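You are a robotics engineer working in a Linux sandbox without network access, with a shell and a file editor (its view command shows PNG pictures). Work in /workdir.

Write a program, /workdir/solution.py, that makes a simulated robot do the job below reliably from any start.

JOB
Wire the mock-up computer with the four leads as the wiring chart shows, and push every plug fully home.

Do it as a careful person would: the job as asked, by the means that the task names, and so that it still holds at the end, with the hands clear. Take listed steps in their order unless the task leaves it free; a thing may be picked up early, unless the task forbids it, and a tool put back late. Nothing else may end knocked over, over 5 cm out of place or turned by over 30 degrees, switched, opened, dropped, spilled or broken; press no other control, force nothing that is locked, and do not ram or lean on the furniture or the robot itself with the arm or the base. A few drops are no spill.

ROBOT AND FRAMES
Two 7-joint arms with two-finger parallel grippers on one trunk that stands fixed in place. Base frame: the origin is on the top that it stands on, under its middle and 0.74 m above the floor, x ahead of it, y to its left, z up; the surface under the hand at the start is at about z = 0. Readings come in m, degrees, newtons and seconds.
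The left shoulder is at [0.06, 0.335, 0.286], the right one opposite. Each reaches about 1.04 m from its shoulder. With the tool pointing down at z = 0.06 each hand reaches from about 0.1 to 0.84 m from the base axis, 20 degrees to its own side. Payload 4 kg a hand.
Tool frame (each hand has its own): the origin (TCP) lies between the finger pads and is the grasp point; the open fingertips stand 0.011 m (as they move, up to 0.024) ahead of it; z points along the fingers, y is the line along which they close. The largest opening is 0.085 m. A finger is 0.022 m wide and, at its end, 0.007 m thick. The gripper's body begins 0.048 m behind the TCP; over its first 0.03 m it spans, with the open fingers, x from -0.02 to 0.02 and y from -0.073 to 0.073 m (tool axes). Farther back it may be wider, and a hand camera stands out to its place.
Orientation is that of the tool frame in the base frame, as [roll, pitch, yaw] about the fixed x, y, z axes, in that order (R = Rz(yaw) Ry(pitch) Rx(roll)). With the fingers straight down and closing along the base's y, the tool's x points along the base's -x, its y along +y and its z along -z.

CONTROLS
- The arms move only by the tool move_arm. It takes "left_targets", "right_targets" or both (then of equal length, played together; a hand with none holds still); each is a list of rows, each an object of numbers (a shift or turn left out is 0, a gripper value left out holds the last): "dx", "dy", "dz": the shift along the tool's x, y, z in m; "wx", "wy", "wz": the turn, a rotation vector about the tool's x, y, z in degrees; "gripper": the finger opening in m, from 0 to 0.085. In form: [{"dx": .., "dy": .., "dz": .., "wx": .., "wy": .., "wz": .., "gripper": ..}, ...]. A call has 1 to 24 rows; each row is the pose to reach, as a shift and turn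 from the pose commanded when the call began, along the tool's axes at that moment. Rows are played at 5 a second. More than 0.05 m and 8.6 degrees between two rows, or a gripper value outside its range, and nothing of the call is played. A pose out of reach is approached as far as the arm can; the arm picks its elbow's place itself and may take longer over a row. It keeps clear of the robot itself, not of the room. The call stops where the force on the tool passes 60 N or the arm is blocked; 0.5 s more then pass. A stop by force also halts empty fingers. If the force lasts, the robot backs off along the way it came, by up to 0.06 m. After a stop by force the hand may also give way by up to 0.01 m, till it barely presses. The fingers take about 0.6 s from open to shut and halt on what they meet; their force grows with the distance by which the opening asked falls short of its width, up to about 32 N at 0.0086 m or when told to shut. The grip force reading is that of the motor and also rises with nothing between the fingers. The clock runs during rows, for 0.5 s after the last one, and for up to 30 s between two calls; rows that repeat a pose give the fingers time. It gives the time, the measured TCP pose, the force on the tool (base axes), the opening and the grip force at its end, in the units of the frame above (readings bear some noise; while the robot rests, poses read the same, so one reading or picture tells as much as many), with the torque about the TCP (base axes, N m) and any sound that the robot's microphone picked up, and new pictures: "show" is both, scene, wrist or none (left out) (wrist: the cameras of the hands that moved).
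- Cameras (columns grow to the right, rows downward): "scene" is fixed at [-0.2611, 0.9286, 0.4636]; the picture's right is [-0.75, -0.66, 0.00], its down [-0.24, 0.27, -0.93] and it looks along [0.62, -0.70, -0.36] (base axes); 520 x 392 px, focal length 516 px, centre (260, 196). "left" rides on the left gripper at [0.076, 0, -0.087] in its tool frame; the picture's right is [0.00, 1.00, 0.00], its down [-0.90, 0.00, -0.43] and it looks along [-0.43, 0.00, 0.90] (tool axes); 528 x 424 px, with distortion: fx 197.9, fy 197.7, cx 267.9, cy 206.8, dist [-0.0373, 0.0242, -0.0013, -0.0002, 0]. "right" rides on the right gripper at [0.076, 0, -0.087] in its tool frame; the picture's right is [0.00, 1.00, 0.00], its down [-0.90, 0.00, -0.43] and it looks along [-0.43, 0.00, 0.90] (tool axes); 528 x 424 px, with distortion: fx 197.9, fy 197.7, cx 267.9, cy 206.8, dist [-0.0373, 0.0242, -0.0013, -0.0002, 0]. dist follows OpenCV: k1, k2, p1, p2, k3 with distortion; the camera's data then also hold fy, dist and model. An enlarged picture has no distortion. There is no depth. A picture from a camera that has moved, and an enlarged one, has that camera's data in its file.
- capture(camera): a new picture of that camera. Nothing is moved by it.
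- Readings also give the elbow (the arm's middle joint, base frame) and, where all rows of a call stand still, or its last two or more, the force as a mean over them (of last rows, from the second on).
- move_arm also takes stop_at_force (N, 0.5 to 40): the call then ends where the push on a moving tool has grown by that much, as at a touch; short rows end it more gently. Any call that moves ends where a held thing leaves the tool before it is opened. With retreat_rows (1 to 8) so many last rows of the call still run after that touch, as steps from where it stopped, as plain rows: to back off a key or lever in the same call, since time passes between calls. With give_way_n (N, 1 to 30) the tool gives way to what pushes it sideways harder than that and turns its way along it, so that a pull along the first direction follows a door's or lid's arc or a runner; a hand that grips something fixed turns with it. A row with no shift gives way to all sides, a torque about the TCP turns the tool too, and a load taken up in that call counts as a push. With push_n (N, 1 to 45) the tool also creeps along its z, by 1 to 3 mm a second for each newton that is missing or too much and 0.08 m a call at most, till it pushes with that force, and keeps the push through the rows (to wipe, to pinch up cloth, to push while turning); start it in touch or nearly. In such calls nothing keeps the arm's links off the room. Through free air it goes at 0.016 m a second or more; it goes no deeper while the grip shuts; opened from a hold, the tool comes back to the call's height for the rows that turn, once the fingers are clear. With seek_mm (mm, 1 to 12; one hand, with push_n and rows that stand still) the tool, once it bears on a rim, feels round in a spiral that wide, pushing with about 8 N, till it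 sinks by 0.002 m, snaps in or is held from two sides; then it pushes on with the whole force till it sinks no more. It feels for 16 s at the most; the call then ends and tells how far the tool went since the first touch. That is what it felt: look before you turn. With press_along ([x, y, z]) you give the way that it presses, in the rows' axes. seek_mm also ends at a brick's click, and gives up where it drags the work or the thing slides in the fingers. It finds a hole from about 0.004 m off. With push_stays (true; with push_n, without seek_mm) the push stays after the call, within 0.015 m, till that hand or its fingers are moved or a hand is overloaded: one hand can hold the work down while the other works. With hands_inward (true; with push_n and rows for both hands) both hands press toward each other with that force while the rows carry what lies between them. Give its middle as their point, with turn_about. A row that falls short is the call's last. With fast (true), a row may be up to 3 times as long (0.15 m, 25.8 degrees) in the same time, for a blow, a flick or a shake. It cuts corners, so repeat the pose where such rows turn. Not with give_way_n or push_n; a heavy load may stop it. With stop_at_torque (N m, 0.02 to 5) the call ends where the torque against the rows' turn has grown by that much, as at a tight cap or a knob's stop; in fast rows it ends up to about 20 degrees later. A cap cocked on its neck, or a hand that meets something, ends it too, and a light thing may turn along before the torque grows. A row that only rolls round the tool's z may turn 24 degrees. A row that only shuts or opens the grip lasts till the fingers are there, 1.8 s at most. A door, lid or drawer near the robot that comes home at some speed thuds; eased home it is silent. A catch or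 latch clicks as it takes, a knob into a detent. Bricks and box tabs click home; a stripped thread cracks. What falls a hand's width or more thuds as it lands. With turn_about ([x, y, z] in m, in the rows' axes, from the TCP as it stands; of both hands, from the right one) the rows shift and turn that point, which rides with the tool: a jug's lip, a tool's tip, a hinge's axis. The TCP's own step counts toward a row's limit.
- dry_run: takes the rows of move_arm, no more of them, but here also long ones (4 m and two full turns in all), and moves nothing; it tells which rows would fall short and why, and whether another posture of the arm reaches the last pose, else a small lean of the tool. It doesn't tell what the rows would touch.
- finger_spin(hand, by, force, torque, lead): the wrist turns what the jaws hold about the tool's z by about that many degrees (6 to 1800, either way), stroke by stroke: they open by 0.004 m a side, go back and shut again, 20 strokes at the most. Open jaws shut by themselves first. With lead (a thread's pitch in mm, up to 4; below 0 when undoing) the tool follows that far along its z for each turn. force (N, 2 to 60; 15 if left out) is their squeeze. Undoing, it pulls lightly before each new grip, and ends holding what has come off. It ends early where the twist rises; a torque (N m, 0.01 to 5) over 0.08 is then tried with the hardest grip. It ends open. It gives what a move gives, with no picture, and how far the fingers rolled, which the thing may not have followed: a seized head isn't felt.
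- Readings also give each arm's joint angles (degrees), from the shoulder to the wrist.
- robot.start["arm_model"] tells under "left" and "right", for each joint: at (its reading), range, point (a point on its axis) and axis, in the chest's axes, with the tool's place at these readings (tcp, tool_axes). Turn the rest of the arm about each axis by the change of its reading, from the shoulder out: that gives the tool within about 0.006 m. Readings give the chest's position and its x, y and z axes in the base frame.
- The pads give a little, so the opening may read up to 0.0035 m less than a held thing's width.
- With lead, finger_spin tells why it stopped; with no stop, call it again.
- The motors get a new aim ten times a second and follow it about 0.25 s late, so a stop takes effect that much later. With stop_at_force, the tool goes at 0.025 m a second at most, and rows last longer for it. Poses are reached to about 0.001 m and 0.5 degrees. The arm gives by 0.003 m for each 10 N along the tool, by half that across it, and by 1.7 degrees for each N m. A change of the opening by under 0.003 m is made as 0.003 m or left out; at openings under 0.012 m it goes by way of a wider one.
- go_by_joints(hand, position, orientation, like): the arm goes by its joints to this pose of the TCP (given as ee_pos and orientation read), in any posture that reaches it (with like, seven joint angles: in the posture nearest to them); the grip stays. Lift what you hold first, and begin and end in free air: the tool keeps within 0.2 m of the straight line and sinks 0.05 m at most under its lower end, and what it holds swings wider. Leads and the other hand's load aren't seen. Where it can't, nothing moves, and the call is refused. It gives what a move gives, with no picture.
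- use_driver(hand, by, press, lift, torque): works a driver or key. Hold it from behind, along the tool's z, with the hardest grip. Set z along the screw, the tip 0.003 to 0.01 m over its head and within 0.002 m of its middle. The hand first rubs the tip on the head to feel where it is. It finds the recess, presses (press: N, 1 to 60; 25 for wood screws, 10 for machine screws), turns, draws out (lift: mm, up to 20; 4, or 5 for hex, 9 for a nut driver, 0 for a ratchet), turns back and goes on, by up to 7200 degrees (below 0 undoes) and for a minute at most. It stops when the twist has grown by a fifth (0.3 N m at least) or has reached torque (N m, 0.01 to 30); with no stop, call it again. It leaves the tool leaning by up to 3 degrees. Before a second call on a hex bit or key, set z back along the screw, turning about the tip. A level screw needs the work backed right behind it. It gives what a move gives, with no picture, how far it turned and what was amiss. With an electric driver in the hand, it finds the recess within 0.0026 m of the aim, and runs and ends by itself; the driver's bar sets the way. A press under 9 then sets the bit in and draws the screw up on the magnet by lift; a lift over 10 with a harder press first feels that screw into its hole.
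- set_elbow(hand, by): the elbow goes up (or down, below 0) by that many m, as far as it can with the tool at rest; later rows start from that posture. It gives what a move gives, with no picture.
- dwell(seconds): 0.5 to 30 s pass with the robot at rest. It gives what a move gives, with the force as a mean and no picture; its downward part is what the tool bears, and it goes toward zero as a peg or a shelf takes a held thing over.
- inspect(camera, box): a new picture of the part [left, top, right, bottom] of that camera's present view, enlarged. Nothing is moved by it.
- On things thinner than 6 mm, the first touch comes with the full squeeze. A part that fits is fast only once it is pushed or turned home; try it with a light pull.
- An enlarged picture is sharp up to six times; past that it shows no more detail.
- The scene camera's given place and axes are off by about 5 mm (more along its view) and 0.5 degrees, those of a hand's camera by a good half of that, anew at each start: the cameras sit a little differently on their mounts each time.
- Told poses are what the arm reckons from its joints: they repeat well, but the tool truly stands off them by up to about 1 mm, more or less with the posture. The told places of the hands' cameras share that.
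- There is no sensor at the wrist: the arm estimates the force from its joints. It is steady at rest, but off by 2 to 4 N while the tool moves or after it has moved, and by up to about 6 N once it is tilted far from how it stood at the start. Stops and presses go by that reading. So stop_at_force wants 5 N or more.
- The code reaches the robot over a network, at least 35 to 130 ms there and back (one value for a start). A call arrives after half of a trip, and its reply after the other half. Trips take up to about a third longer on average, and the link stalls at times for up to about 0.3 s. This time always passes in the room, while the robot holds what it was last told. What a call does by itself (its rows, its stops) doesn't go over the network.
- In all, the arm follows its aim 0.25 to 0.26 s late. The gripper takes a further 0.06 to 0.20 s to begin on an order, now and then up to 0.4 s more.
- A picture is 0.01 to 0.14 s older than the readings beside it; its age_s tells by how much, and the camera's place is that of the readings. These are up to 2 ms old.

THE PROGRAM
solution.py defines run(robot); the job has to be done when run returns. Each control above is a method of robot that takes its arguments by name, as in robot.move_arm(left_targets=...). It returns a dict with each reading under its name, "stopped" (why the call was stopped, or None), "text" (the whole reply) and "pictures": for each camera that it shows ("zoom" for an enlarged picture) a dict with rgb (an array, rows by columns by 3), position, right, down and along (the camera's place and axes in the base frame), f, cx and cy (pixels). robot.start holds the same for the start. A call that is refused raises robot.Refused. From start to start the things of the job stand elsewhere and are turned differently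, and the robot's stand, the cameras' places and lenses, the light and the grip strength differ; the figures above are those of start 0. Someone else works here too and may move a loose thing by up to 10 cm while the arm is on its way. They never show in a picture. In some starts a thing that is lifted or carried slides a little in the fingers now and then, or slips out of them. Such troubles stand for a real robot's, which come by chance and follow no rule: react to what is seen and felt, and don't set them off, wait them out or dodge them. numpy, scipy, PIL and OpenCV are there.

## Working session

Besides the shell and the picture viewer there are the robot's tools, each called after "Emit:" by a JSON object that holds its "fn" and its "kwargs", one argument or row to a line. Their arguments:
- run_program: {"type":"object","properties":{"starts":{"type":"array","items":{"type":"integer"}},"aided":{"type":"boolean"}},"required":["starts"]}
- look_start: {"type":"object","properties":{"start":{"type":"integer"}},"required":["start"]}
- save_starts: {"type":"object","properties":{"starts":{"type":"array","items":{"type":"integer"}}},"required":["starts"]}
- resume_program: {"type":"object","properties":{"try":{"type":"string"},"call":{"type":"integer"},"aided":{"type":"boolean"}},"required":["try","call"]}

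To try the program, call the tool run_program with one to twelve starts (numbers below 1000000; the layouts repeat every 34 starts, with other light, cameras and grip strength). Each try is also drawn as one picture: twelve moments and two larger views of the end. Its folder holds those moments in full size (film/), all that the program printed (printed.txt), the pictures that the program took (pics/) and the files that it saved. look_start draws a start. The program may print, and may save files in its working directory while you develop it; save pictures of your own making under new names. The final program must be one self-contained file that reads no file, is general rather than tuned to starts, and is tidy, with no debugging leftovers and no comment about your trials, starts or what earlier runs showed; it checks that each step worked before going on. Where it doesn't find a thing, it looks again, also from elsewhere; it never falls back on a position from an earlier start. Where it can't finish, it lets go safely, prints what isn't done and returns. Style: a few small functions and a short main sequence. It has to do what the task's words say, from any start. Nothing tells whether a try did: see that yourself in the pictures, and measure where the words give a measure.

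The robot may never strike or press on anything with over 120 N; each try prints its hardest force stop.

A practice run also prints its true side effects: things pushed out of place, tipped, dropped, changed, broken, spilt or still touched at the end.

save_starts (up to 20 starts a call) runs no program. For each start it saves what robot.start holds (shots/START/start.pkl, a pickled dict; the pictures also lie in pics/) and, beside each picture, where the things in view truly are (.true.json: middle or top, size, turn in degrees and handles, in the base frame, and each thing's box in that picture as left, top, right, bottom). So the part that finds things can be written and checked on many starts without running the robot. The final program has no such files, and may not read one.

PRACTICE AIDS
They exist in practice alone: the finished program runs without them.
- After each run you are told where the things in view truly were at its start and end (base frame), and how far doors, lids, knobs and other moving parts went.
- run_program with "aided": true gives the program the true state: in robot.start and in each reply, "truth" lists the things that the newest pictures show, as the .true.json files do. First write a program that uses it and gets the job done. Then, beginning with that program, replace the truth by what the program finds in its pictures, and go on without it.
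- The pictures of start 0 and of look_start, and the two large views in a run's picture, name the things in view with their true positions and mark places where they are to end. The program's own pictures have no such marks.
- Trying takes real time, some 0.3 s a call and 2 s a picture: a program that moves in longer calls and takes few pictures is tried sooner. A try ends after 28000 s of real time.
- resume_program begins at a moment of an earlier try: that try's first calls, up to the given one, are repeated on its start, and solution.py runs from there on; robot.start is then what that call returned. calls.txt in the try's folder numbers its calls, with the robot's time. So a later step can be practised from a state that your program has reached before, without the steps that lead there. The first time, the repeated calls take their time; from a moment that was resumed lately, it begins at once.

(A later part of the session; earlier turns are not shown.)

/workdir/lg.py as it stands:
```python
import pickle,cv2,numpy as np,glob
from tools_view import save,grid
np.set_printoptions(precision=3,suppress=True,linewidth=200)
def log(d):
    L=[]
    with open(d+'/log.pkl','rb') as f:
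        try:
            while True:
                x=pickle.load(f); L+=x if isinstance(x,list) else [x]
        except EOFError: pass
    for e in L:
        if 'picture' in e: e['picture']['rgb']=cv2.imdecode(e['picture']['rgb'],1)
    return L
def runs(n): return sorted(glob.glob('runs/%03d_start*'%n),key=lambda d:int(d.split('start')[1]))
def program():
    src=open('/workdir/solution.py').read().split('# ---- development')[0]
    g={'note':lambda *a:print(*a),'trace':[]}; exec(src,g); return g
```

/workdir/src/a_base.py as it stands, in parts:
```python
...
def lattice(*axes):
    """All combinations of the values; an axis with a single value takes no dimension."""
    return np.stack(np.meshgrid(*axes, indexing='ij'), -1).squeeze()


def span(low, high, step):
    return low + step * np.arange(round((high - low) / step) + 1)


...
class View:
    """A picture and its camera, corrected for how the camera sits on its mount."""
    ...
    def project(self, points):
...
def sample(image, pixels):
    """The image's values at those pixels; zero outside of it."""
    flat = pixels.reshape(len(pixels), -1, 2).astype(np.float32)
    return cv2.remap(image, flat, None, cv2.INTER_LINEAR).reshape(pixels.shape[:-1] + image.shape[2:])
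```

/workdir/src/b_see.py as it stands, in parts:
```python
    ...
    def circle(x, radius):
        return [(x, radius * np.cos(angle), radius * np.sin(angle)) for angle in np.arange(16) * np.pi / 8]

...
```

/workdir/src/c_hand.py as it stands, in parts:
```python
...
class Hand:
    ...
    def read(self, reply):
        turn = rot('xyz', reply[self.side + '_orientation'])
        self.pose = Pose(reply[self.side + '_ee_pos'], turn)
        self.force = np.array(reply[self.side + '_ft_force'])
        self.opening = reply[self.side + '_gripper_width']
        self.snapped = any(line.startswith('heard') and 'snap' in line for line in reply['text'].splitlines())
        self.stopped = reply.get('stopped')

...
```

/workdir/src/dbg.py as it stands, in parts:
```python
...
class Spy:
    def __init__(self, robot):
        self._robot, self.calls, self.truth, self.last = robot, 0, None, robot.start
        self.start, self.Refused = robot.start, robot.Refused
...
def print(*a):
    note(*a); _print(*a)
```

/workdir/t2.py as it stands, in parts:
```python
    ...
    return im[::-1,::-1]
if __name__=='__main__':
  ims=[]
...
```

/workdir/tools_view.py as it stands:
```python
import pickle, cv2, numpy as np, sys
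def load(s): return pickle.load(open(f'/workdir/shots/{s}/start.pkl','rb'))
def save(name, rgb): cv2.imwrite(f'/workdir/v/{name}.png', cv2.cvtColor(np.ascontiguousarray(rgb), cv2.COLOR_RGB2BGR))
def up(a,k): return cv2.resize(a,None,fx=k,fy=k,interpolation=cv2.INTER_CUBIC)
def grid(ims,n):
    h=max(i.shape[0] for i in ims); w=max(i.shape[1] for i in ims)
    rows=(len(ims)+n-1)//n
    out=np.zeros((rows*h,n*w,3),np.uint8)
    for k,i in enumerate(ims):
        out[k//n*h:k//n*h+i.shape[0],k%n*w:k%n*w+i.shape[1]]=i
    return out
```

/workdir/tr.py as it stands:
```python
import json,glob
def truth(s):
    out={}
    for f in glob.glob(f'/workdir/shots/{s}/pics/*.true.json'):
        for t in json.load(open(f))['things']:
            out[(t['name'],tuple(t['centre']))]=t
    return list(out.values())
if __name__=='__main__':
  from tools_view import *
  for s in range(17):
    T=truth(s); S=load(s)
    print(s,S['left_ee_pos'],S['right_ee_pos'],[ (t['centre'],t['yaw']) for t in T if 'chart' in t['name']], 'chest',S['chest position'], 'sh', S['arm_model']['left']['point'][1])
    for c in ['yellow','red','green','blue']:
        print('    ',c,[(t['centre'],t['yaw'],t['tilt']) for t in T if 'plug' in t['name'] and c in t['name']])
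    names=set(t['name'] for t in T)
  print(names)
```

Emit:
{"fn": "run_program", "kwargs": {
  "starts": [25,15,1,9,3,0],
  "aided": true
}}

```text
start 25: the program ran to its end; ended at 772 s after 521 calls; force stops 0; side effects: none; picture: runs/017_start25/film.png
truly, at the start (base frame, m): yellow video lead middle [0.192, 0.348, 0.003]; yellow video plug middle [0.278, 0.411, 0.006], turned -71.0 degrees; yellow video plug middle [0.299, 0.351, 0.006], turned -71.0 degrees; red power lead middle [0.188, 0.244, 0.004]; red power plug middle [0.28, 0.3, 0.006], turned -77.0 degrees; red power plug middle [0.295, 0.237, 0.006], turned -77.0 degrees; green audio lead middle [0.119, 0.216, 0.003]; green audio plug middle [0.223, 0.249, 0.006], turned -90.0 degrees; green audio plug middle [0.223, 0.185, 0.006], turned -90.0 degrees; blue usb lead middle [0.195, -0.006, 0.003]; blue usb plug middle [0.28, 0.059, 0.005], turned -70.0 degrees; blue usb plug middle [0.302, -0.001, 0.005], turned -70.0 degrees; wiring chart middle [0.548, 0.185, 0.255], turned -90.0 degrees; yellow keycap middle [0.31, -0.19, 0.016], turned -90.0 degrees; red keycap middle [0.26, -0.19, 0.016], turned -90.0 degrees; green key switch middle [0.205, -0.168, 0.019], turned -90.0 degrees
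truly, at the end (base frame, m): yellow video lead middle [0.301, 0.142, 0.034]; yellow video plug middle [0.355, 0.029, 0.034], turned -91.0 degrees; yellow video plug middle [0.355, 0.217, 0.035], turned -89.0 degrees; red power lead middle [0.312, 0.208, 0.021]; red power plug middle [0.257, 0.241, 0.008], turned -56.0 degrees; red power plug middle [0.353, 0.293, 0.033], turned -113.0 degrees; green audio lead middle [0.31, 0.053, 0.039]; green audio plug middle [0.357, -0.091, 0.034], turned -91.0 degrees; green audio plug middle [0.357, 0.141, 0.034], turned -90.0 degrees; blue usb lead middle [0.268, 0.307, 0.019]; blue usb plug middle [0.355, 0.255, 0.034], turned -90.0 degrees; blue usb plug middle [0.355, 0.363, 0.034], turned -90.0 degrees; wiring chart middle [0.548, 0.185, 0.255], turned -90.0 degrees; keypad case middle [0.255, -0.37, 0.027], turned -90.0 degrees; teal kit board middle [0.255, -0.37, 0.008], turned -90.0 degrees; keypad leaflet middle [0.504, -0.37, 0.133], turned -90.0 degrees
Trying again: the fingers did not close on the plug.
Trying again: the fingers did not close on the plug.
Trying again: the fingers did not close on the plug.
Trying again: the red plug did not get to BATTERY OUT.
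Trying again: the fingers did not close on the plug.
LIMIT

start 15: the program ran to its end; ended at 782 s after 521 calls; force stops 0; side effects: none; picture: runs/017_start15/film.png
truly, at the start (base frame, m): yellow video lead middle [0.142, 0.557, 0.003]; yellow video plug middle [0.248, 0.547, 0.006], turned -112.0 degrees; yellow video plug middle [0.223, 0.488, 0.006], turned -112.0 degrees; red power lead middle [0.214, 0.397, 0.003]; red power plug middle [0.31, 0.444, 0.006], turned -81.0 degrees; red power plug middle [0.319, 0.381, 0.006], turned -81.0 degrees; green audio lead middle [0.205, 0.238, 0.003]; green audio plug middle [0.311, 0.273, 0.006], turned -86.0 degrees; green audio plug middle [0.308, 0.209, 0.006], turned -87.0 degrees; blue usb lead middle [0.219, 0.191, 0.004]; blue usb plug middle [0.318, 0.155, 0.005], turned -125.0 degrees; blue usb plug middle [0.283, 0.103, 0.005], turned -128.0 degrees; yellow keycap middle [0.31, -0.04, 0.016], turned -90.0 degrees; red keycap middle [0.26, -0.04, 0.016], turned -90.0 degrees; green keycap middle [0.31, -0.09, 0.016], turned -90.0 degrees; wiring chart middle [0.548, 0.335, 0.255], turned -90.0 degrees
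truly, at the end (base frame, m): yellow video lead middle [0.261, 0.251, 0.023]; yellow video plug middle [0.355, 0.179, 0.034], turned -90.0 degrees; yellow video plug middle [0.343, 0.332, 0.011], turned -161.0 degrees; red power lead middle [0.273, 0.514, 0.019]; red power plug middle [0.355, 0.443, 0.034], turned -90.0 degrees; red power plug middle [0.355, 0.58, 0.034], turned -90.0 degrees; green audio lead middle [0.275, 0.176, 0.017]; green audio plug middle [0.357, 0.291, 0.034], turned -90.0 degrees; green audio plug middle [0.357, 0.059, 0.034], turned -91.0 degrees; blue usb lead middle [0.233, 0.492, 0.033]; blue usb plug middle [0.194, 0.567, 0.009], turned 151.0 degrees; blue usb plug middle [0.355, 0.405, 0.034], turned -90.0 degrees; wiring chart middle [0.548, 0.335, 0.255], turned -90.0 degrees; card cage middle [0.24, -0.67, 0.058], turned -90.0 degrees; blue kit board middle [0.255, -0.67, 0.012], turned -90.0 degrees; oak retaining bar middle [0.34, -0.67, 0.015], turned -90.0 degrees
Trying again: the blue plug is not where it was seen.
Trying again: the blue plug is not where it was seen.
Trying again: the blue plug is not where it was seen.
Trying again: the blue plug is not where it was seen.
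Trying again: the blue plug is not where it was seen.
Trying again: the blue plug is not where it was seen.
Trying again: the blue plug is not where it was seen.
Trying again: the blue plug is not where it was seen.
Trying again: the blue plug is not where it was seen.
Trying again: the blue plug is not where it was seen.
Trying again: the blue plug is not where it was seen.
Trying again: the blue plug is not where it was seen.
Trying again: the blue plug is not where it was seen.
Trying again: the blue plug is not where it was seen.
LIMIT

start 1: the program ran to its end; ended at 552 s after 387 calls; force stops 0; side effects: none; picture: runs/017_start1/film.png
truly, at the start (base frame, m): yellow video lead middle [0.21, 0.575, 0.004]; yellow video plug middle [0.322, 0.556, 0.006], turned -116.0 degrees; yellow video plug middle [0.264, 0.48, 0.006], turned -131.0 degrees; red power lead middle [0.264, 0.496, 0.003]; red power plug middle [0.368, 0.506, 0.006], turned -107.0 degrees; red power plug middle [0.359, 0.441, 0.006], turned -102.0 degrees; green audio lead middle [0.194, 0.257, 0.003]; green audio plug middle [0.282, 0.321, 0.006], turned -71.0 degrees; green audio plug middle [0.303, 0.26, 0.006], turned -71.0 degrees; blue usb lead middle [0.215, 0.14, 0.003]; blue usb plug middle [0.317, 0.17, 0.005], turned -91.0 degrees; blue usb plug middle [0.316, 0.106, 0.005], turned -91.0 degrees; wiring chart middle [0.598, 0.335, 0.255], turned -90.0 degrees; yellow keycap middle [0.36, -0.04, 0.016], turned -90.0 degrees; red keycap middle [0.31, -0.04, 0.016], turned -90.0 degrees; green keycap middle [0.36, -0.09, 0.016], turned -90.0 degrees
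truly, at the end (base frame, m): yellow video lead middle [0.327, 0.274, 0.027]; yellow video plug middle [0.404, 0.18, 0.034], turned -92.0 degrees; yellow video plug middle [0.404, 0.366, 0.034], turned -89.0 degrees; red power lead middle [0.309, 0.512, 0.018]; red power plug middle [0.405, 0.58, 0.034], turned -90.0 degrees; red power plug middle [0.405, 0.443, 0.034], turned -90.0 degrees; green audio lead middle [0.325, 0.175, 0.018]; green audio plug middle [0.407, 0.291, 0.034], turned -90.0 degrees; green audio plug middle [0.407, 0.059, 0.034], turned -90.0 degrees; blue usb lead middle [0.321, 0.464, 0.02]; blue usb plug middle [0.405, 0.405, 0.034], turned -90.0 degrees; blue usb plug middle [0.405, 0.513, 0.034], turned -90.0 degrees; wiring chart middle [0.598, 0.335, 0.255], turned -90.0 degrees; card cage middle [0.29, -0.67, 0.058], turned -90.0 degrees; blue kit board middle [0.305, -0.67, 0.012], turned -90.0 degrees
All eight plugs are home.

start 9: the program ran to its end; ended at 579 s after 408 calls; force stops 0; side effects: none; picture: runs/017_start9/film.png
truly, at the start (base frame, m): yellow video lead middle [0.192, 0.419, 0.003]; yellow video plug middle [0.299, 0.42, 0.006], turned -107.0 degrees; yellow video plug middle [0.28, 0.359, 0.006], turned -107.0 degrees; red power lead middle [0.194, 0.22, 0.003]; red power plug middle [0.289, 0.268, 0.006], turned -80.0 degrees; red power plug middle [0.3, 0.205, 0.006], turned -80.0 degrees; green audio lead middle [0.217, 0.083, 0.003]; green audio plug middle [0.314, 0.133, 0.006], turned -80.0 degrees; green audio plug middle [0.325, 0.07, 0.006], turned -80.0 degrees; blue usb lead middle [0.246, -0.06, 0.003]; blue usb plug middle [0.339, -0.009, 0.005], turned -79.0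 degrees; blue usb plug middle [0.352, -0.072, 0.005], turned -79.0 degrees; wiring chart middle [0.6, 0.176, 0.255], turned -91.0 degrees; yellow keycap middle [0.36, -0.19, 0.016], turned -90.0 degrees; green key switch middle [0.255, -0.168, 0.019], turned -90.0 degrees; red keycap middle [0.31, -0.19, 0.016], turned -90.0 degrees
truly, at the end (base frame, m): yellow video lead middle [0.322, 0.122, 0.021]; yellow video plug middle [0.405, 0.029, 0.034], turned -90.0 degrees; yellow video plug middle [0.404, 0.216, 0.034], turned -87.0 degrees; red power lead middle [0.323, 0.365, 0.021]; red power plug middle [0.405, 0.293, 0.034], turned -90.0 degrees; red power plug middle [0.405, 0.43, 0.034], turned -90.0 degrees; green audio lead middle [0.325, 0.026, 0.018]; green audio plug middle [0.408, 0.141, 0.034], turned -90.0 degrees; green audio plug middle [0.407, -0.091, 0.034], turned -90.0 degrees; blue usb lead middle [0.319, 0.308, 0.02]; blue usb plug middle [0.405, 0.255, 0.034], turned -90.0 degrees; blue usb plug middle [0.405, 0.363, 0.034], turned -90.0 degrees; wiring chart middle [0.6, 0.176, 0.255], turned -91.0 degrees; keypad case middle [0.305, -0.37, 0.027], turned -90.0 degrees; teal kit board middle [0.305, -0.37, 0.008], turned -90.0 degrees
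All eight plugs are home.

start 3: the program ran to its end; ended at 756 s after 521 calls; force stops 0; side effects: none; picture: runs/017_start3/film.png
truly, at the start (base frame, m): yellow video lead middle [0.183, 0.153, 0.004]; yellow video plug middle [0.245, 0.239, 0.006], turned -52.0 degrees; yellow video plug middle [0.281, 0.195, 0.006], turned -52.0 degrees; red power lead middle [0.223, 0.108, 0.004]; red power plug middle [0.331, 0.131, 0.006], turned -92.0 degrees; red power plug middle [0.318, 0.067, 0.006], turned -93.0 degrees; green audio lead middle [0.248, -0.025, 0.004]; green audio plug middle [0.355, 0.003, 0.006], turned -92.0 degrees; green audio plug middle [0.35, -0.06, 0.006], turned -94.0 degrees; blue usb lead middle [0.184, -0.078, 0.005]; blue usb plug middle [0.284, -0.104, 0.005], turned -121.0 degrees; blue usb plug middle [0.257, -0.158, 0.005], turned -121.0 degrees; wiring chart middle [0.598, 0.035, 0.255], turned -90.0 degrees; yellow keycap middle [0.36, -0.34, 0.016], turned -90.0 degrees; red keycap middle [0.31, -0.34, 0.016], turned -90.0 degrees; green key switch middle [0.255, -0.318, 0.019], turned -90.0 degrees
truly, at the end (base frame, m): yellow video lead middle [0.345, 0.004, 0.033]; yellow video plug middle [0.405, -0.121, 0.034], turned -90.0 degrees; yellow video plug middle [0.404, 0.067, 0.033], turned -90.0 degrees; red power lead middle [0.332, 0.167, 0.028]; red power plug middle [0.404, 0.143, 0.033], turned 90.0 degrees; red power plug middle [0.405, 0.279, 0.034], turned 92.0 degrees; green audio lead middle [0.326, -0.122, 0.016]; green audio plug middle [0.407, -0.009, 0.034], turned -90.0 degrees; green audio plug middle [0.407, -0.241, 0.034], turned -90.0 degrees; blue usb lead middle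 [0.296, 0.046, 0.025]; blue usb plug middle [0.309, -0.089, 0.009], turned -79.0 degrees; blue usb plug middle [0.405, 0.105, 0.034], turned -90.0 degrees; yellow keycap middle [0.36, -0.34, 0.016], turned -90.0 degrees; green key switch middle [0.255, -0.318, 0.019], turned -90.0 degrees; red keycap middle [0.31, -0.34, 0.016], turned -90.0 degrees; red key switch middle [0.255, -0.345, 0.019], turned -90.0 degrees
Trying again: the fingers did not close on the plug.
Trying again: the fingers did not close on the plug.
Trying again: the blue plug is not where it was seen.
Trying again: the blue plug is not where it was seen.
Trying again: the blue plug is not where it was seen.
Trying again: the blue plug is not where it was seen.
Trying again: the blue plug is not where it was seen.
Trying again: the blue plug is not where it was seen.
Trying again: the blue plug is not where it was seen.
Trying again: the blue plug is not where it was seen.
Trying again: the blue plug is not where it was seen.
Trying again: the blue plug is not where it was seen.
LIMIT

start 0: the program ran to its end; ended at 532 s after 386 calls; force stops 0; side effects: none; picture: runs/017_start0/film.png
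truly, at the start (base frame, m): yellow video lead middle [0.269, 0.594, 0.003]; yellow video plug middle [0.371, 0.626, 0.006], turned -90.0 degrees; yellow video plug middle [0.371, 0.562, 0.006], turned -90.0 degrees; red power lead middle [0.216, 0.496, 0.003]; red power plug middle [0.322, 0.488, 0.006], turned -110.0 degrees; red power plug middle [0.301, 0.431, 0.006], turned -116.0 degrees; green audio lead middle [0.259, 0.402, 0.003]; green audio plug middle [0.366, 0.378, 0.006], turned -120.0 degrees; green audio plug middle [0.333, 0.323, 0.006], turned -120.0 degrees; blue usb lead middle [0.251, 0.23, 0.003]; blue usb plug middle [0.354, 0.204, 0.005], turned -121.0 degrees; blue usb plug middle [0.321, 0.149, 0.005], turned -121.0 degrees; wiring chart middle [0.598, 0.385, 0.255], turned -90.0 degrees; yellow keycap middle [0.36, 0.01, 0.016], turned -90.0 degrees; red keycap middle [0.31, 0.01, 0.016], turned -90.0 degrees; green key switch middle [0.255, 0.032, 0.019], turned -90.0 degrees
truly, at the end (base frame, m): yellow video lead middle [0.327, 0.323, 0.027]; yellow video plug middle [0.405, 0.229, 0.034], turned -90.0 degrees; yellow video plug middle [0.404, 0.416, 0.034], turned -87.0 degrees; red power lead middle [0.323, 0.564, 0.02]; red power plug middle [0.405, 0.493, 0.034], turned -90.0 degrees; red power plug middle [0.405, 0.63, 0.034], turned -90.0 degrees; green audio lead middle [0.332, 0.225, 0.025]; green audio plug middle [0.407, 0.109, 0.034], turned -90.0 degrees; green audio plug middle [0.408, 0.341, 0.034], turned -90.0 degrees; blue usb lead middle [0.323, 0.521, 0.021]; blue usb plug middle [0.405, 0.455, 0.034], turned -90.0 degrees; blue usb plug middle [0.405, 0.563, 0.034], turned -90.0 degrees; wiring chart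 middle [0.598, 0.385, 0.255], turned -90.0 degrees; card cage middle [0.29, -0.62, 0.058], turned -90.0 degrees; blue kit board middle [0.305, -0.62, 0.012], turned -90.0 degrees; oak retaining bar middle [0.39, -0.62, 0.015], turned -90.0 degrees
All eight plugs are home.
```

```bash
cd /workdir; cat > show.py <<'E'
import sys
from lg import *
# show.py run start tag first last -> grid of the logged pictures
def show(d,pick,name,n=4,size=400):
    L=[e for e in log(d) if pick(e)]
    ims=[]
    for e in L:
        im=np.ascontiguousarray(e['picture']['rgb'][::-1,::-1]); k=size/im.shape[1]
        im=cv2.resize(im,None,fx=k,fy=k,interpolation=cv2.INTER_AREA)
        cv2.putText(im,'%d %s'%(e['call'],e['tag']),(3,14),0,.5,(255,255,255),1); ims.append(im)
    save(name,grid(ims,n)); print(len(ims))
if __name__=='__main__':
    d='runs/%03d_start%s'%(int(sys.argv[1]),sys.argv[2]); tags=sys.argv[3].split(','); a,b=int(sys.argv[4]),int(sys.argv[5])
    show(d,lambda e:(e['tag'] in tags or tags==['all']) and a<=e['call']<=b,'s',*map(int,sys.argv[6:]))
E
for s in 3 15; do echo START $s; grep -v "seen\|socket\|firm\|slid\|aim\|push\|home?" runs/017_start$s/notes.txt | cut -c1-110 | head -75 | tr '\n' '|' | sed 's/|==/\n==/g'; echo; done
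```

```text
START 3
rig [0.418 0.032 0. ] [419.5 35.4 0. ] [ 0. 0. -0.] [2.5 1.2 1.1] [ 0.057 0.006 -0.133]
== blue None call 27 t 55.8|close blue [ 297.4 -112.5 4.5] [ 4.8 0.6 -30.5] 0.9|grasp 2.0 17.0 False (0, 0, 0, 0, 0)|took 16.8 [ 0.444 -0.124 0.018]|aside blue [-0.19 -0.14 0.005] -30.0 0.06
== green COMPUTER SOUND call 48 t 88.8|close green [349.7 -5.9 4.6] [-2.6 0.9 -2.7] 0.83|grasp 0.0 11.0 True (0, 0, 0, 0, 0)|took 10.8 [-0.111 -0.152 -0.058]
== green SPEAKER IN call 85 t 134.0|close green [383.2 -79.4 4.4] [ 2.2 0.9 -6.2] 0.85|grasp 0.0 11.0 True (0, 0, 0, 0, 0)|took 11.3 [-0.907 -0.33 -0.226]
== red None call 122 t 181.4|close red [332.5 66.1 5.4] [-2. 0.5 -2.7] 0.9|grasp 2.0 12.0 False (0, 0, 0, 0, 0)|took 12.0 [-1.1 -0.4 0.2]|aside red [-0.13 0.05 0.006] -2.67 0.06
== yellow COMPUTER VIDEO call 143 t 213.1|close yellow [292.7 203.6 4.3] [-1.1 2.5 37.9] 0.88|grasp 0.0 21.0 True (0, 0, 0, 0, 0)|took 20.7 [ 0.582 -0.165 0.935]
== yellow MONITOR IN call 178 t 257.9|close yellow [257.6 252. 4.6] [-3.3 2. 62.9] 0.96|grasp 2.56 21.0 False (0, -28, 0, 0, 0)|took 21.2 [-0.241 -0.098 0.651]|aside yellow [-0.11 0.17 0.006] 30.0 0.06
== yellow MONITOR IN call 199 t 292.9|close yellow [323.7 214.1 4.8] [-2.8 0.7 33.6] 0.89|grasp 0.0 21.0 True (0, 0, 0, 0, 0)|took 20.7 [-0.444 0.017 -0.499]
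== red COMPUTER POWER call 236 t 342.1|close red [319.6 95.5 4.9] [-2.4 4.2 66.6] 0.96|grasp 0.0 12.0 True (0, 0, 0, 0, 0)|took 12.0 [ 0.304 -0.076 -0.374]
== red BATTERY OUT call 271 t 386.4|close red [356.7 135.2 5.2] [-3.1 1.2 30.9] 0.9|grasp 6.0 4.0 False (0, 0, 0, 0, 0)|took 6.0 [-0.88 -0.945 0.315]|Trying again: the fingers did not close on the plug.
== red BATTERY OUT call 288 t 413.8|close red [355.2 140.6 4.6] [-5.1 0.6 36.2] 0.87|grasp 6.0 4.0 False (0, 0, 0, 0, 0)|took 5.5 [-0.176 -0.411 0.5 ]|aside red [-0.08 0.1 0.006] 36.23 0.0
== red BATTERY OUT call 309 t 445.6|close red [350.8 145.3 5.2] [-2.7 1.1 39.7] 0.93|grasp 1.2 12.0 True (0, 0, -12, 0, 0)|took 12.9 [0.512 0.005 0.73 ]
== blue COMPUTER USB call 344 t 490.1|close blue [ 226.7 -157. 4.4] [ 2.7 1.4 -78.2] 0.93|grasp 0.0 17.0 True (0, 0, 0, 0, 0)|took 17.3 [ 0.142 -0.129 -0.469]
== blue DRIVE DATA call 379 t 535.4|close blue [ 313.8 -107.7 4.5] [ 1.1 7.9 -75.9] 0.97|grasp 2.5 17.0 True (0, 0, 0, 0, 5)|took 9.9 [-0.499 0.083 -0.395]|Trying again: the fingers did not close on the plug.
== blue DRIVE DATA call 396 t 563.5|close blue [ 316.5 -101.8 0.7] [ 33.8 15.4 -70.7] 0.4
== blue DRIVE DATA call 408 t 581.5|close blue [ 316.6 -101.9 0.1] [ 33.5 15.5 -70.7] 0.4
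== blue DRIVE DATA call 420 t 600.3|close blue [ 316.5 -101.7 1. ] [ 33.6 15.5 -70.6] 0.41
== blue DRIVE DATA call 432 t 619.1|close blue [ 316.8 -101.7 0.4] [ 33.5 15.6 -70.6] 0.42
== blue DRIVE DATA call 444 t 637.1|close blue [ 316.5 -102. 0.9] [ 33.7 15.2 -70.8] 0.41
== blue DRIVE DATA call 456 t 655.5|close blue [ 316.3 -101.7 1.3] [ 33.8 15.5 -70.6] 0.41
== blue DRIVE DATA call 468 t 674.3|close blue [ 316.6 -101.9 0.6] [ 33.8 15.6 -70.6] 0.42
== blue DRIVE DATA call 480 t 692.5|close blue [ 316.6 -101.8 0.4] [ 33.7 15.7 -70.6] 0.42|
START 15
rig [0.367 0.336 0. ] [367.5 336.3 0. ] [0. 0. 0.025] [2.2 1.2 1.9] [ 0.244 -0.119 -0.026]|rig [0.372 0.342 0. ] [369.2 335.3 0. ] [0. 0. 0.007] [ 0.6 1.1 -1.2] [ 0.197 -0.062 0.299]
== blue None call 47 t 83.6|close blue [294.1 93.6 4.2] [ 7.6 1.8 -37.7] 0.86|grasp 2.0 17.0 False (0, 0, 0, 0, 0)|took 16.6 [-0.525 0.261 -0.242]|aside blue [-0.17 -0.26 0.005] -30.0 0.06
== blue None call 68 t 118.8|close blue [330.1 146.8 4.4] [ 7.1 0.4 -34. ] 0.87|grasp 2.0 17.0 False (0, 0, 0, 0, 0)|took 17.3 [-0.553 0.414 -0.2 ]|aside blue [-0.16 -0.23 0.005] -30.0 0.06
== green COMPUTER SOUND call 89 t 153.4|close green [322.3 273.2 4.4] [-2.5 2.1 2.6] 0.8|grasp 0.08 11.0 True (0, -4, 0, 0, 0)|took 11.2 [-0.733 -0.053 -0.295]
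== green SPEAKER IN call 126 t 200.5|close green [324.4 194.1 4.3] [ 2. 2. -8.9] 0.83|grasp 0.0 11.0 True (0, 0, 0, 0, 0)|took 10.9 [-0.38 0.116 -0.528]
== yellow COMPUTER VIDEO call 162 t 248.9|close yellow [236.8 481.5 4.4] [ 3.4 0.7 -22.2] 0.92|grasp 0.32 21.0 True (0, -16, 0, 0, 0)|took 21.1 [-0.47 0.601 0.457]
== yellow MONITOR IN call 197 t 295.5|close yellow [272.4 549.4 4.5] [-0.5 1.2 53.6] 0.96|grasp 0.0 21.0 True (0, 0, 0, 0, 0)|took 21.1 [ 0.365 0.372 -0.296]
== red COMPUTER POWER call 232 t 345.1|close red [323.8 445.3 4.4] [-1.5 0.4 8.5] 0.85|grasp 0.0 12.0 True (0, 0, 0, 0, 0)|took 12.2 [0.089 0.386 0.094]
== red BATTERY OUT call 267 t 389.8|close red [334.3 381.7 5.3] [1.1 1. 3.9] 0.89|grasp 0.8 12.0 True (0, 0, -8, 0, 0)|[call 278 ['heard: pop']]|took 12.5 [ 0.558 0.546 -0.061]
== blue COMPUTER USB call 302 t 435.3|close blue [175.1 71.1 4.3] [ 1.2 1. -82.5] 0.91|grasp 0.0 17.0 True (0, 0, 0, 0, 0)|took 16.6 [-0.208 -0.737 0.327]
== blue DRIVE DATA call 337 t 482.1|close blue [269.2 128.1 3.7] [ 4.8 1.8 -70.4] 0.89|grasp 5.6 17.0 False (0, -20, -12, 0, 4)|took 17.6 [-0.78 -0.416 -0.541]|aside blue [-0.18 0.26 0.005] -30.0 0.06
== blue DRIVE DATA call 358 t 517.8|close blue [190.2 552.5 2.2] [ -36.6 10.2 -113.9] 0.35
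== blue DRIVE DATA call 370 t 536.7|close blue [189.2 552.1 3.6] [ -32.4 8.1 -115.1] 0.33
== blue DRIVE DATA call 382 t 556.4|close blue [190.4 552. 5.3] [ 4.1 4.6 -113.3] 0.28
== blue DRIVE DATA call 394 t 576.0|close blue [190. 552.5 3. ] [ -36.7 10.2 -114. ] 0.36
== blue DRIVE DATA call 406 t 595.0|close blue [188.6 552.7 4.8] [ -33.1 5.5 -116.8] 0.31
== blue DRIVE DATA call 418 t 614.6|close blue [190.3 552.8 1.7] [ -34.5 10.6 -114.2] 0.34
== blue DRIVE DATA call 430 t 634.2|close blue [190.2 552.9 2. ] [ -34.9 10.5 -114.4] 0.33
== blue DRIVE DATA call 442 t 653.0|close blue [188.7 552.2 5.3] [ -38.6 6.2 -115.8] 0.41
== blue DRIVE DATA call 454 t 672.5|close blue [191. 551.6 5.4] [ 9.4 5. -112.1] 0.29
== blue DRIVE DATA call 466 t 692.2|close blue [189.9 552.6 3.1] [ -38.2 10.5 -114.1] 0.39
== blue DRIVE DATA call 478 t 711.3|close blue [188.4 552.1 5.1] [ -35.9 5.3 -116.2] 0.37
== blue DRIVE DATA call 490 t 730.8|close blue [189.9 552.7 2.7] [ -37.7 8.7 -114.6] 0.33
== blue DRIVE DATA call 502 t 750.4|close blue [190.3 552.5 1.6] [ -34.7 11.7 -113.6] 0.33
== blue DRIVE DATA call 514 t 769.3|close blue [188.6 552.3 5.4] [ -38.7 5.6 -116. ] 0.4|LIMIT|
```

```bash
cd /workdir && cat > sh2.py <<'E'
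import sys
from lg import *
# sh2.py run start:call,call ... -> the first logged picture at or after each call
ims=[]
for arg in sys.argv[3:]:
    s,calls=arg.split(':'); L=log('runs/%03d_start%s'%(int(sys.argv[1]),s))
    for c in calls.split(','):
        e=next(e for e in L if e['call']>=int(c))
        im=np.ascontiguousarray(e['picture']['rgb'][::-1,::-1]); k=400/im.shape[1]
        im=cv2.resize(im,None,fx=k,fy=k,interpolation=cv2.INTER_AREA)
        cv2.putText(im,'s%s %d %s'%(s,e['call'],e['tag']),(3,14),0,.5,(255,255,255),1); ims.append(im)
save('s',grid(ims,int(sys.argv[2])))
E
python sh2.py 17 4 3:234,236,269,271,342,344,377,379,380,397,399,401; for s in 25; do echo START $s; grep -v "seen\|socket\|firm\|slid\|aim\|push\|home?" runs/017_start$s/notes.txt | cut -c1-110 | head -85 | tr '\n' '|' | sed 's/|==/\n==/g'; echo; done
```

```text
START 25
rig [0.374 0.188 0. ] [369.4 185.9 0. ] [0. 0. 0.07] [ 0.9 -2.4 0.8] [-0.239 0.251 -0.006]
== blue None call 27 t 52.6|close blue [315.6 3.7 5.1] [-7.7 0.6 19.9] 0.88|grasp 2.0 17.0 False (0, 0, 0, 0, 0)|took 17.1 [-0.433 -0.019 -0.258]|aside blue [-0.19 -0.18 0.005] 19.88 0.06
== blue None call 48 t 86.2|close blue [248.8 53.2 5.2] [-0.6 0.7 -7.9] 0.87|grasp 2.0 17.0 False (0, 0, 0, 0, 0)|took 16.8 [-0.17 -0.119 -0.842]|aside blue [-0.19 -0.12 0.005] -8.0 0.06
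== green COMPUTER SOUND call 69 t 118.7|close green [235.1 184.8 5.2] [1. 1.6 0.6] 0.85|grasp 0.24 11.0 True (0, -12, 0, 0, 0)|took 10.7 [-0.242 0.199 0.501]
== green SPEAKER IN call 105 t 163.5|close green [237.5 270.7 5.2] [-4.3 0.9 37.4] 0.85|grasp 1.12 11.0 True (0, -16, 8, 0, 0)|took 11.6 [ 0.011 0.381 -0.54 ]
== red None call 142 t 214.6|close red [290.7 206.2 6.5] [-1.2 0.2 77.8] 0.93|grasp 2.0 12.0 False (0, 0, 0, 0, 0)|took 11.9 [ 0.538 0.78 -0.527]|aside red [-0.06 0.07 0.006] 30.0 0.06
== yellow COMPUTER VIDEO call 163 t 249.6|close yellow [311.8 355.3 5.4] [-4.8 0.2 18.5] 0.89|grasp 0.16 21.0 True (0, -8, 0, 0, 0)|took 21.2 [ 0.235 -0.226 0.381]
== yellow MONITOR IN call 199 t 295.4|close yellow [291.5 416. 5.5] [-0.9 0.3 52. ] 0.95|grasp 0.16 21.0 True (0, -8, 0, 0, 0)|took 20.9 [ 0.123 0.302 -0.379]
== red COMPUTER POWER call 247 t 353.8|close red [316.9 272.6 8.5] [42.6 0.8 68.5] 0.95|grasp 0.0 12.0 True (0, 0, 0, 0, 0)|took 16.5 [0.406 0.31 0.251]|Trying again: the fingers did not close on the plug.
== red COMPUTER POWER call 264 t 383.4|close red [316.3 272.8 9. ] [43.2 1.3 68.6] 0.96|grasp 0.0 12.0 True (0, 0, 0, 0, 0)|took 16.5 [ 0.048 -0.656 -0.889]|Trying again: the fingers did not close on the plug.
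== red COMPUTER POWER call 281 t 412.4|close red [314.8 272.7 9.1] [40.4 1.3 69.2] 0.87|grasp 6.0 4.0 False (0, 0, 0, 0, 0)|took 6.1 [ 0.411 0.471 -0.57 ]|Trying again: the fingers did not close on the plug.
== red COMPUTER POWER call 298 t 441.9|close red [315. 272.7 8.9] [44.1 1.2 69. ] 0.95|grasp 0.0 12.0 True (0, 0, 0, 0, 0)|took 13.3 [ 0.059 -0.25 -0.501]
== red BATTERY OUT call 332 t 486.5|close red [213.1 258.1 5.6] [ -2.1 1.9 100.9] 0.89|grasp 3.48 12.0 False (180, -24, 0, 0, 0)|took 11.9 [-0.132 -0.042 0.483]|aside red [-0.21 -0.07 0.006] 30 0.06
== red BATTERY OUT call 354 t 526.4|close red [170.9 136.2 7.2] [-9.2 0.9 68.7] 0.95|grasp 0.8 12.0 True (0, 0, 8, 0, 0)|took 12.5 [-0.241 0.004 0.233]|Trying again: the red plug did not get to BATTERY OUT.
== red None call 378 t 564.3|close red [309.3 251.6 9.2] [-15.3 -0.2 -13.9] 0.83|grasp 2.08 12.0 False (0, -4, 0, 0, 0)|took 13.3 [ 0.047 -0.675 -0.167]|aside red [-0.06 0.08 0.006] -14.01 0.06|[call 393 stopped: stopped in row 4 (left hand): the force on the tool changed by as much as was asked; the c]
== red None call 399 t 596.2|close red [315.6 261. 10.3] [-12.7 -1.7 -10.3] 0.66|grasp 2.16 12.0 False (0, -8, 0, 0, 0)|took 13.3 [ 0.5 0.4 -1. ]|aside red [-0.06 0.08 0.006] -10.33 0.06|[call 411 stopped: stopped in row 3 (left hand): the held thing left the tool; the commanded pose is now the ]
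== red None call 420 t 627.5|close red [275. 274.4 9.2] [-2.3 -0.6 22.1] 0.62|grasp 2.24 12.0 False (0, -12, 0, 0, 0)|took 13.3 [-0.247 -0.237 0.245]|aside red [-0.06 0.07 0.006] 21.98 0.06|[call 435 stopped: stopped in row 4 (left hand): the force on the tool changed by as much as was asked; the c]
== red None call 441 t 660.9|close red [268.2 248.5 10.8] [ 4.1 -2.5 36.3] 0.71|grasp 2.4 12.0 False (0, -20, 0, 0, 0)|took 0.3 [ 0.075 -0.192 0.179]|Trying again: the fingers did not close on the plug.
== blue COMPUTER USB call 458 t 692.4|
```

View /workdir/v/s.png

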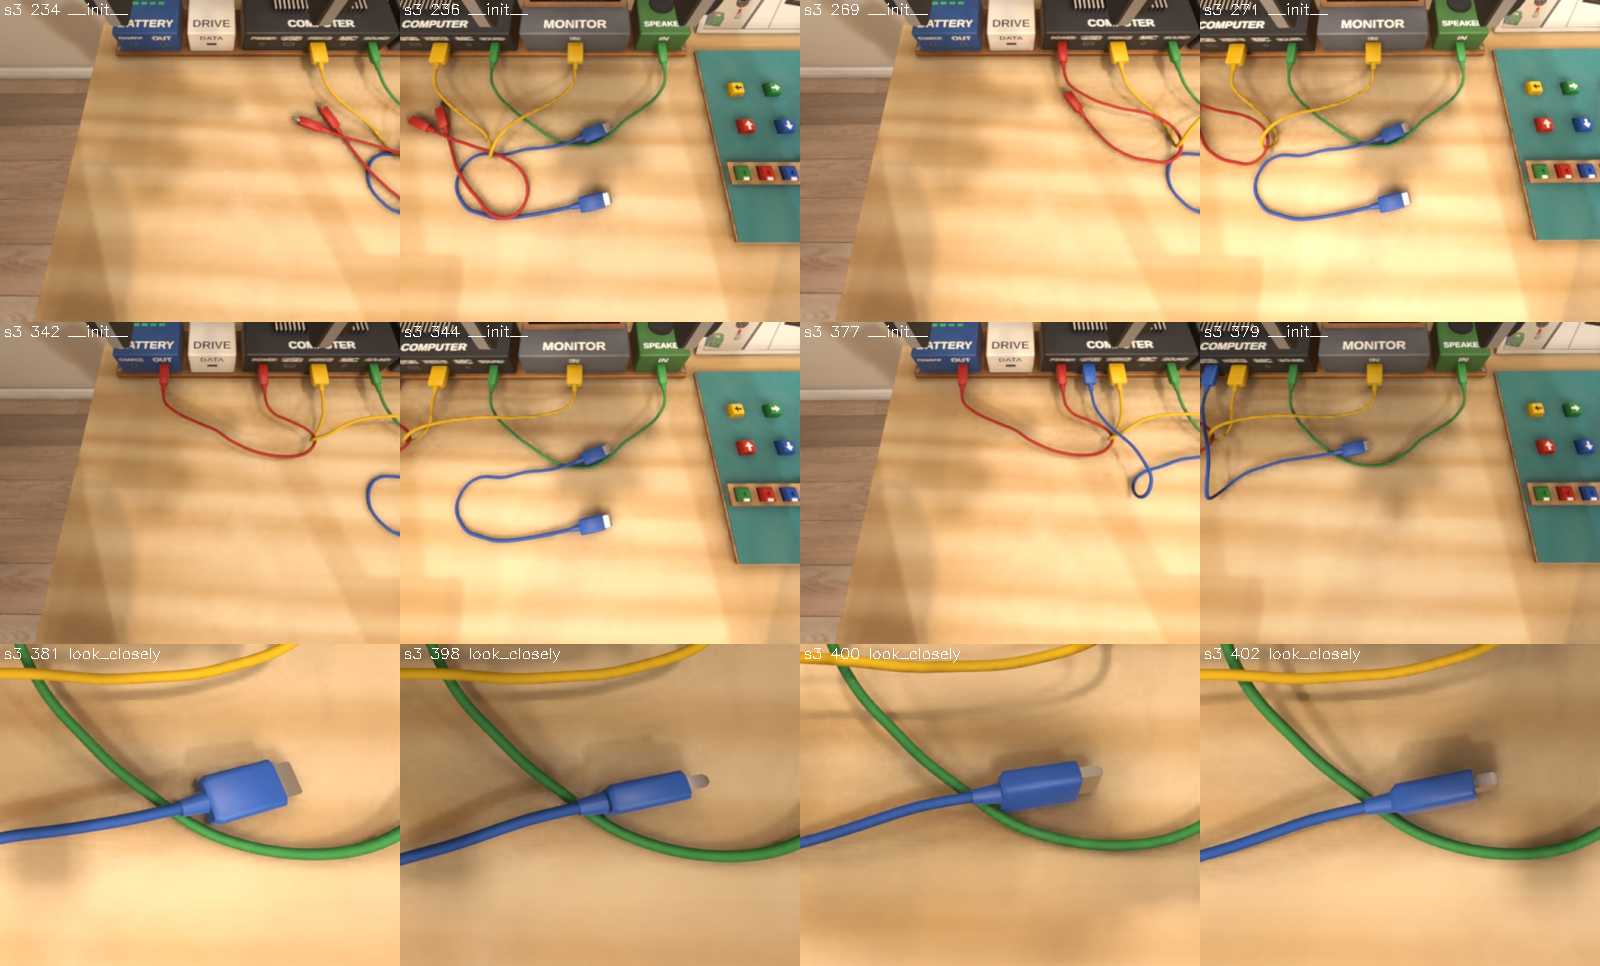

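```bash
cd /workdir && cat > ortho.py <<'E'
import sys,re
from lg import *
G=program(); View,sample,lattice,span=G['View'],G['sample'],G['lattice'],G['span']
def maps(d,a=0,b=9999,step=.0016):
    L=[e for e in log(d) if e['tag'] in('__init__','survey') and a<=e['call']<=b]
    N=open(d+'/notes.txt').read()
    r=re.findall(r'rig \[.*?\] \[ *([-\d.]+) +([-\d.]+)',N)[-1]; rig=np.array([float(r[0]),float(r[1]),0])/1000
    cells=lattice(span(.02,-.31,-step),span(.33,-.36,-step),.006); out=[]
    for e,f in zip(L[::2],L[1::2]):
        if e['at'][1]<f['at'][1]: e,f=f,e
        ims=[sample(np.float32(x['picture']['rgb']),View(x['picture'],x['mount']).project(cells+rig)) for x in (e,f)]
        im=np.ascontiguousarray(np.where(cells[...,1:2]>0,*ims).astype(np.uint8))
        c=((rig[1]+.33-.335)/step,(rig[0]+.02-.06)/step); cv2.circle(im,(int(c[0]),int(c[1])),int(.26/step),(255,255,255),1)
        call=max(e['call'],f['call']); m=re.search(r'== (\w+ [\w ]+?) call %d '%call,N)
        cv2.putText(im,'s%s %d %s'%(d.split('start')[1],call,m.group(1) if m else ''),(3,im.shape[0]-5),0,.45,(0,0,0),1); out.append(im)
    return out
if __name__=='__main__':
    ims=[]
    for arg in sys.argv[2:]:
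        s,*ab=arg.split(':'); ims+=maps('runs/%03d_start%s'%(int(sys.argv[1]),s),*map(int,ab))
    save('s',grid(ims,4)); print(len(ims))
E
python ortho.py 17 25:0:460 15:0:360
```

```text
29
```

View /workdir/v/s.png

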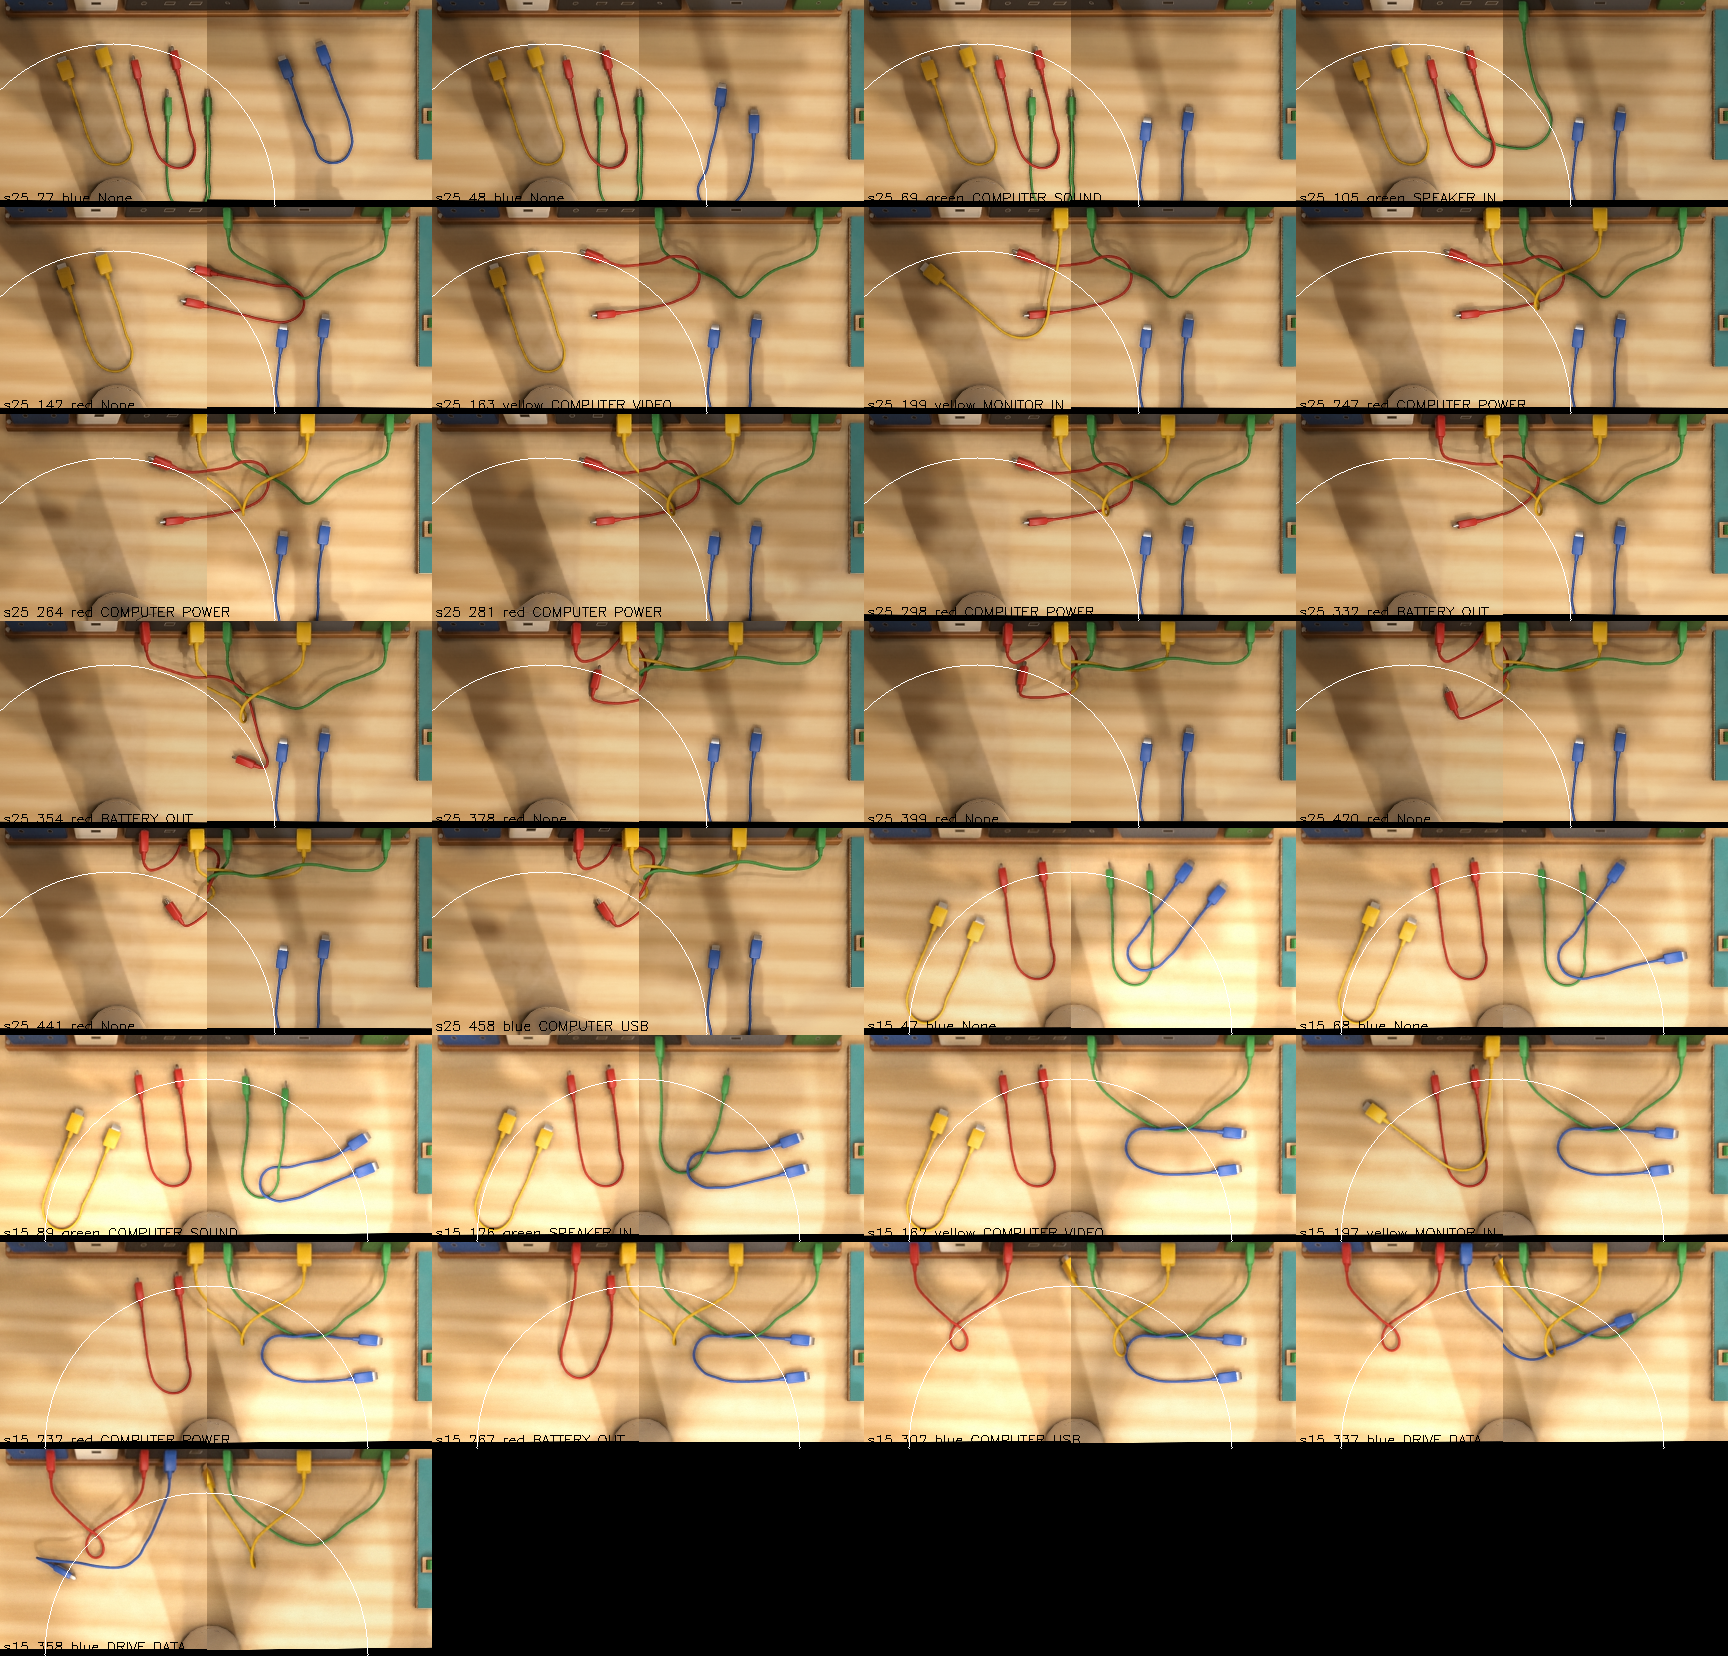

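```bash
cd /workdir && cat > lay.py <<'E'
from tr import truth
from lg import *
COL={'y':(230,190,0),'r':(220,30,30),'g':(30,150,40),'b':(40,80,230)}
ims=[]
order=[]
for s in range(34):
    T=truth(s)
    c=([t['centre'] for t in T if 'chart' in t['name']]+[[0.598,0.035]])[0]
    order.append((round(c[1],2),-round(c[0],2),s,T,c))
for _,_,s,T,c in sorted(order,key=lambda o:o[:3]):
    rig=np.array([c[0]-.178,c[1]]); st=.0026
    im=np.full((int(.35/st),int(.72/st),3),235,np.uint8)
    px=lambda p:(int((rig[1]+.36-p[1])/st),int((rig[0]+.02-p[0])/st))
    cv2.circle(im,px((.06,.335)),int(.26/st),(170,170,170),1); cv2.circle(im,px((.06,.335)),int(.06/st),(120,120,120),-1); cv2.circle(im,px((0,0)),int(.06/st),(120,120,120),-1)
    for y,k in ((.177,'b'),(-.157,'y'),(.031,'y'),(.069,'b'),(.244,'r'),(.107,'r'),(-.045,'g'),(-.277,'g')): cv2.circle(im,px(rig+[0,y]),3,COL[k],-1)
    leads=[t for t in T if 'lead' in t['name']]
    for t in sorted(leads,key=lambda t:(t['centre'][2],t['top_z'])):
        k=t['name'][0]; P=[p for p in T if 'plug' in p['name'] and p['name'][0]==k]
        C=np.array(t['corners'])[:,:2]
        mid=(C[2]+C[3])/2; d=mid-(C[0]+C[1])/2; apex=mid+d/np.linalg.norm(d)*.012
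        pts=np.array([px(p) for p in (C[1],C[2],apex,C[3],C[0])])
        cv2.polylines(im,[pts],False,(255,255,255),4); cv2.polylines(im,[pts],False,COL[k],2)
        for p in P:
            a=np.radians(p['yaw']+90); u=np.array([np.cos(a),np.sin(a)])*.02; m=np.array(p['centre'][:2])
            cv2.line(im,px(m-u),px(m+u*.7),COL[k],int(p['size'][0]/st))
    cv2.putText(im,'%d  '%s+' '.join('%s%d/%d'%(t['name'][0],t['centre'][2]*1000,t['top_z']*1000) for t in leads),(2,im.shape[0]-4),0,.38,(0,0,0),1)
    im[:,-1]=0; im[-1]=0; ims.append(im)
save('s',grid(ims,6))
E
python lay.py
```

```text
(no output)
```

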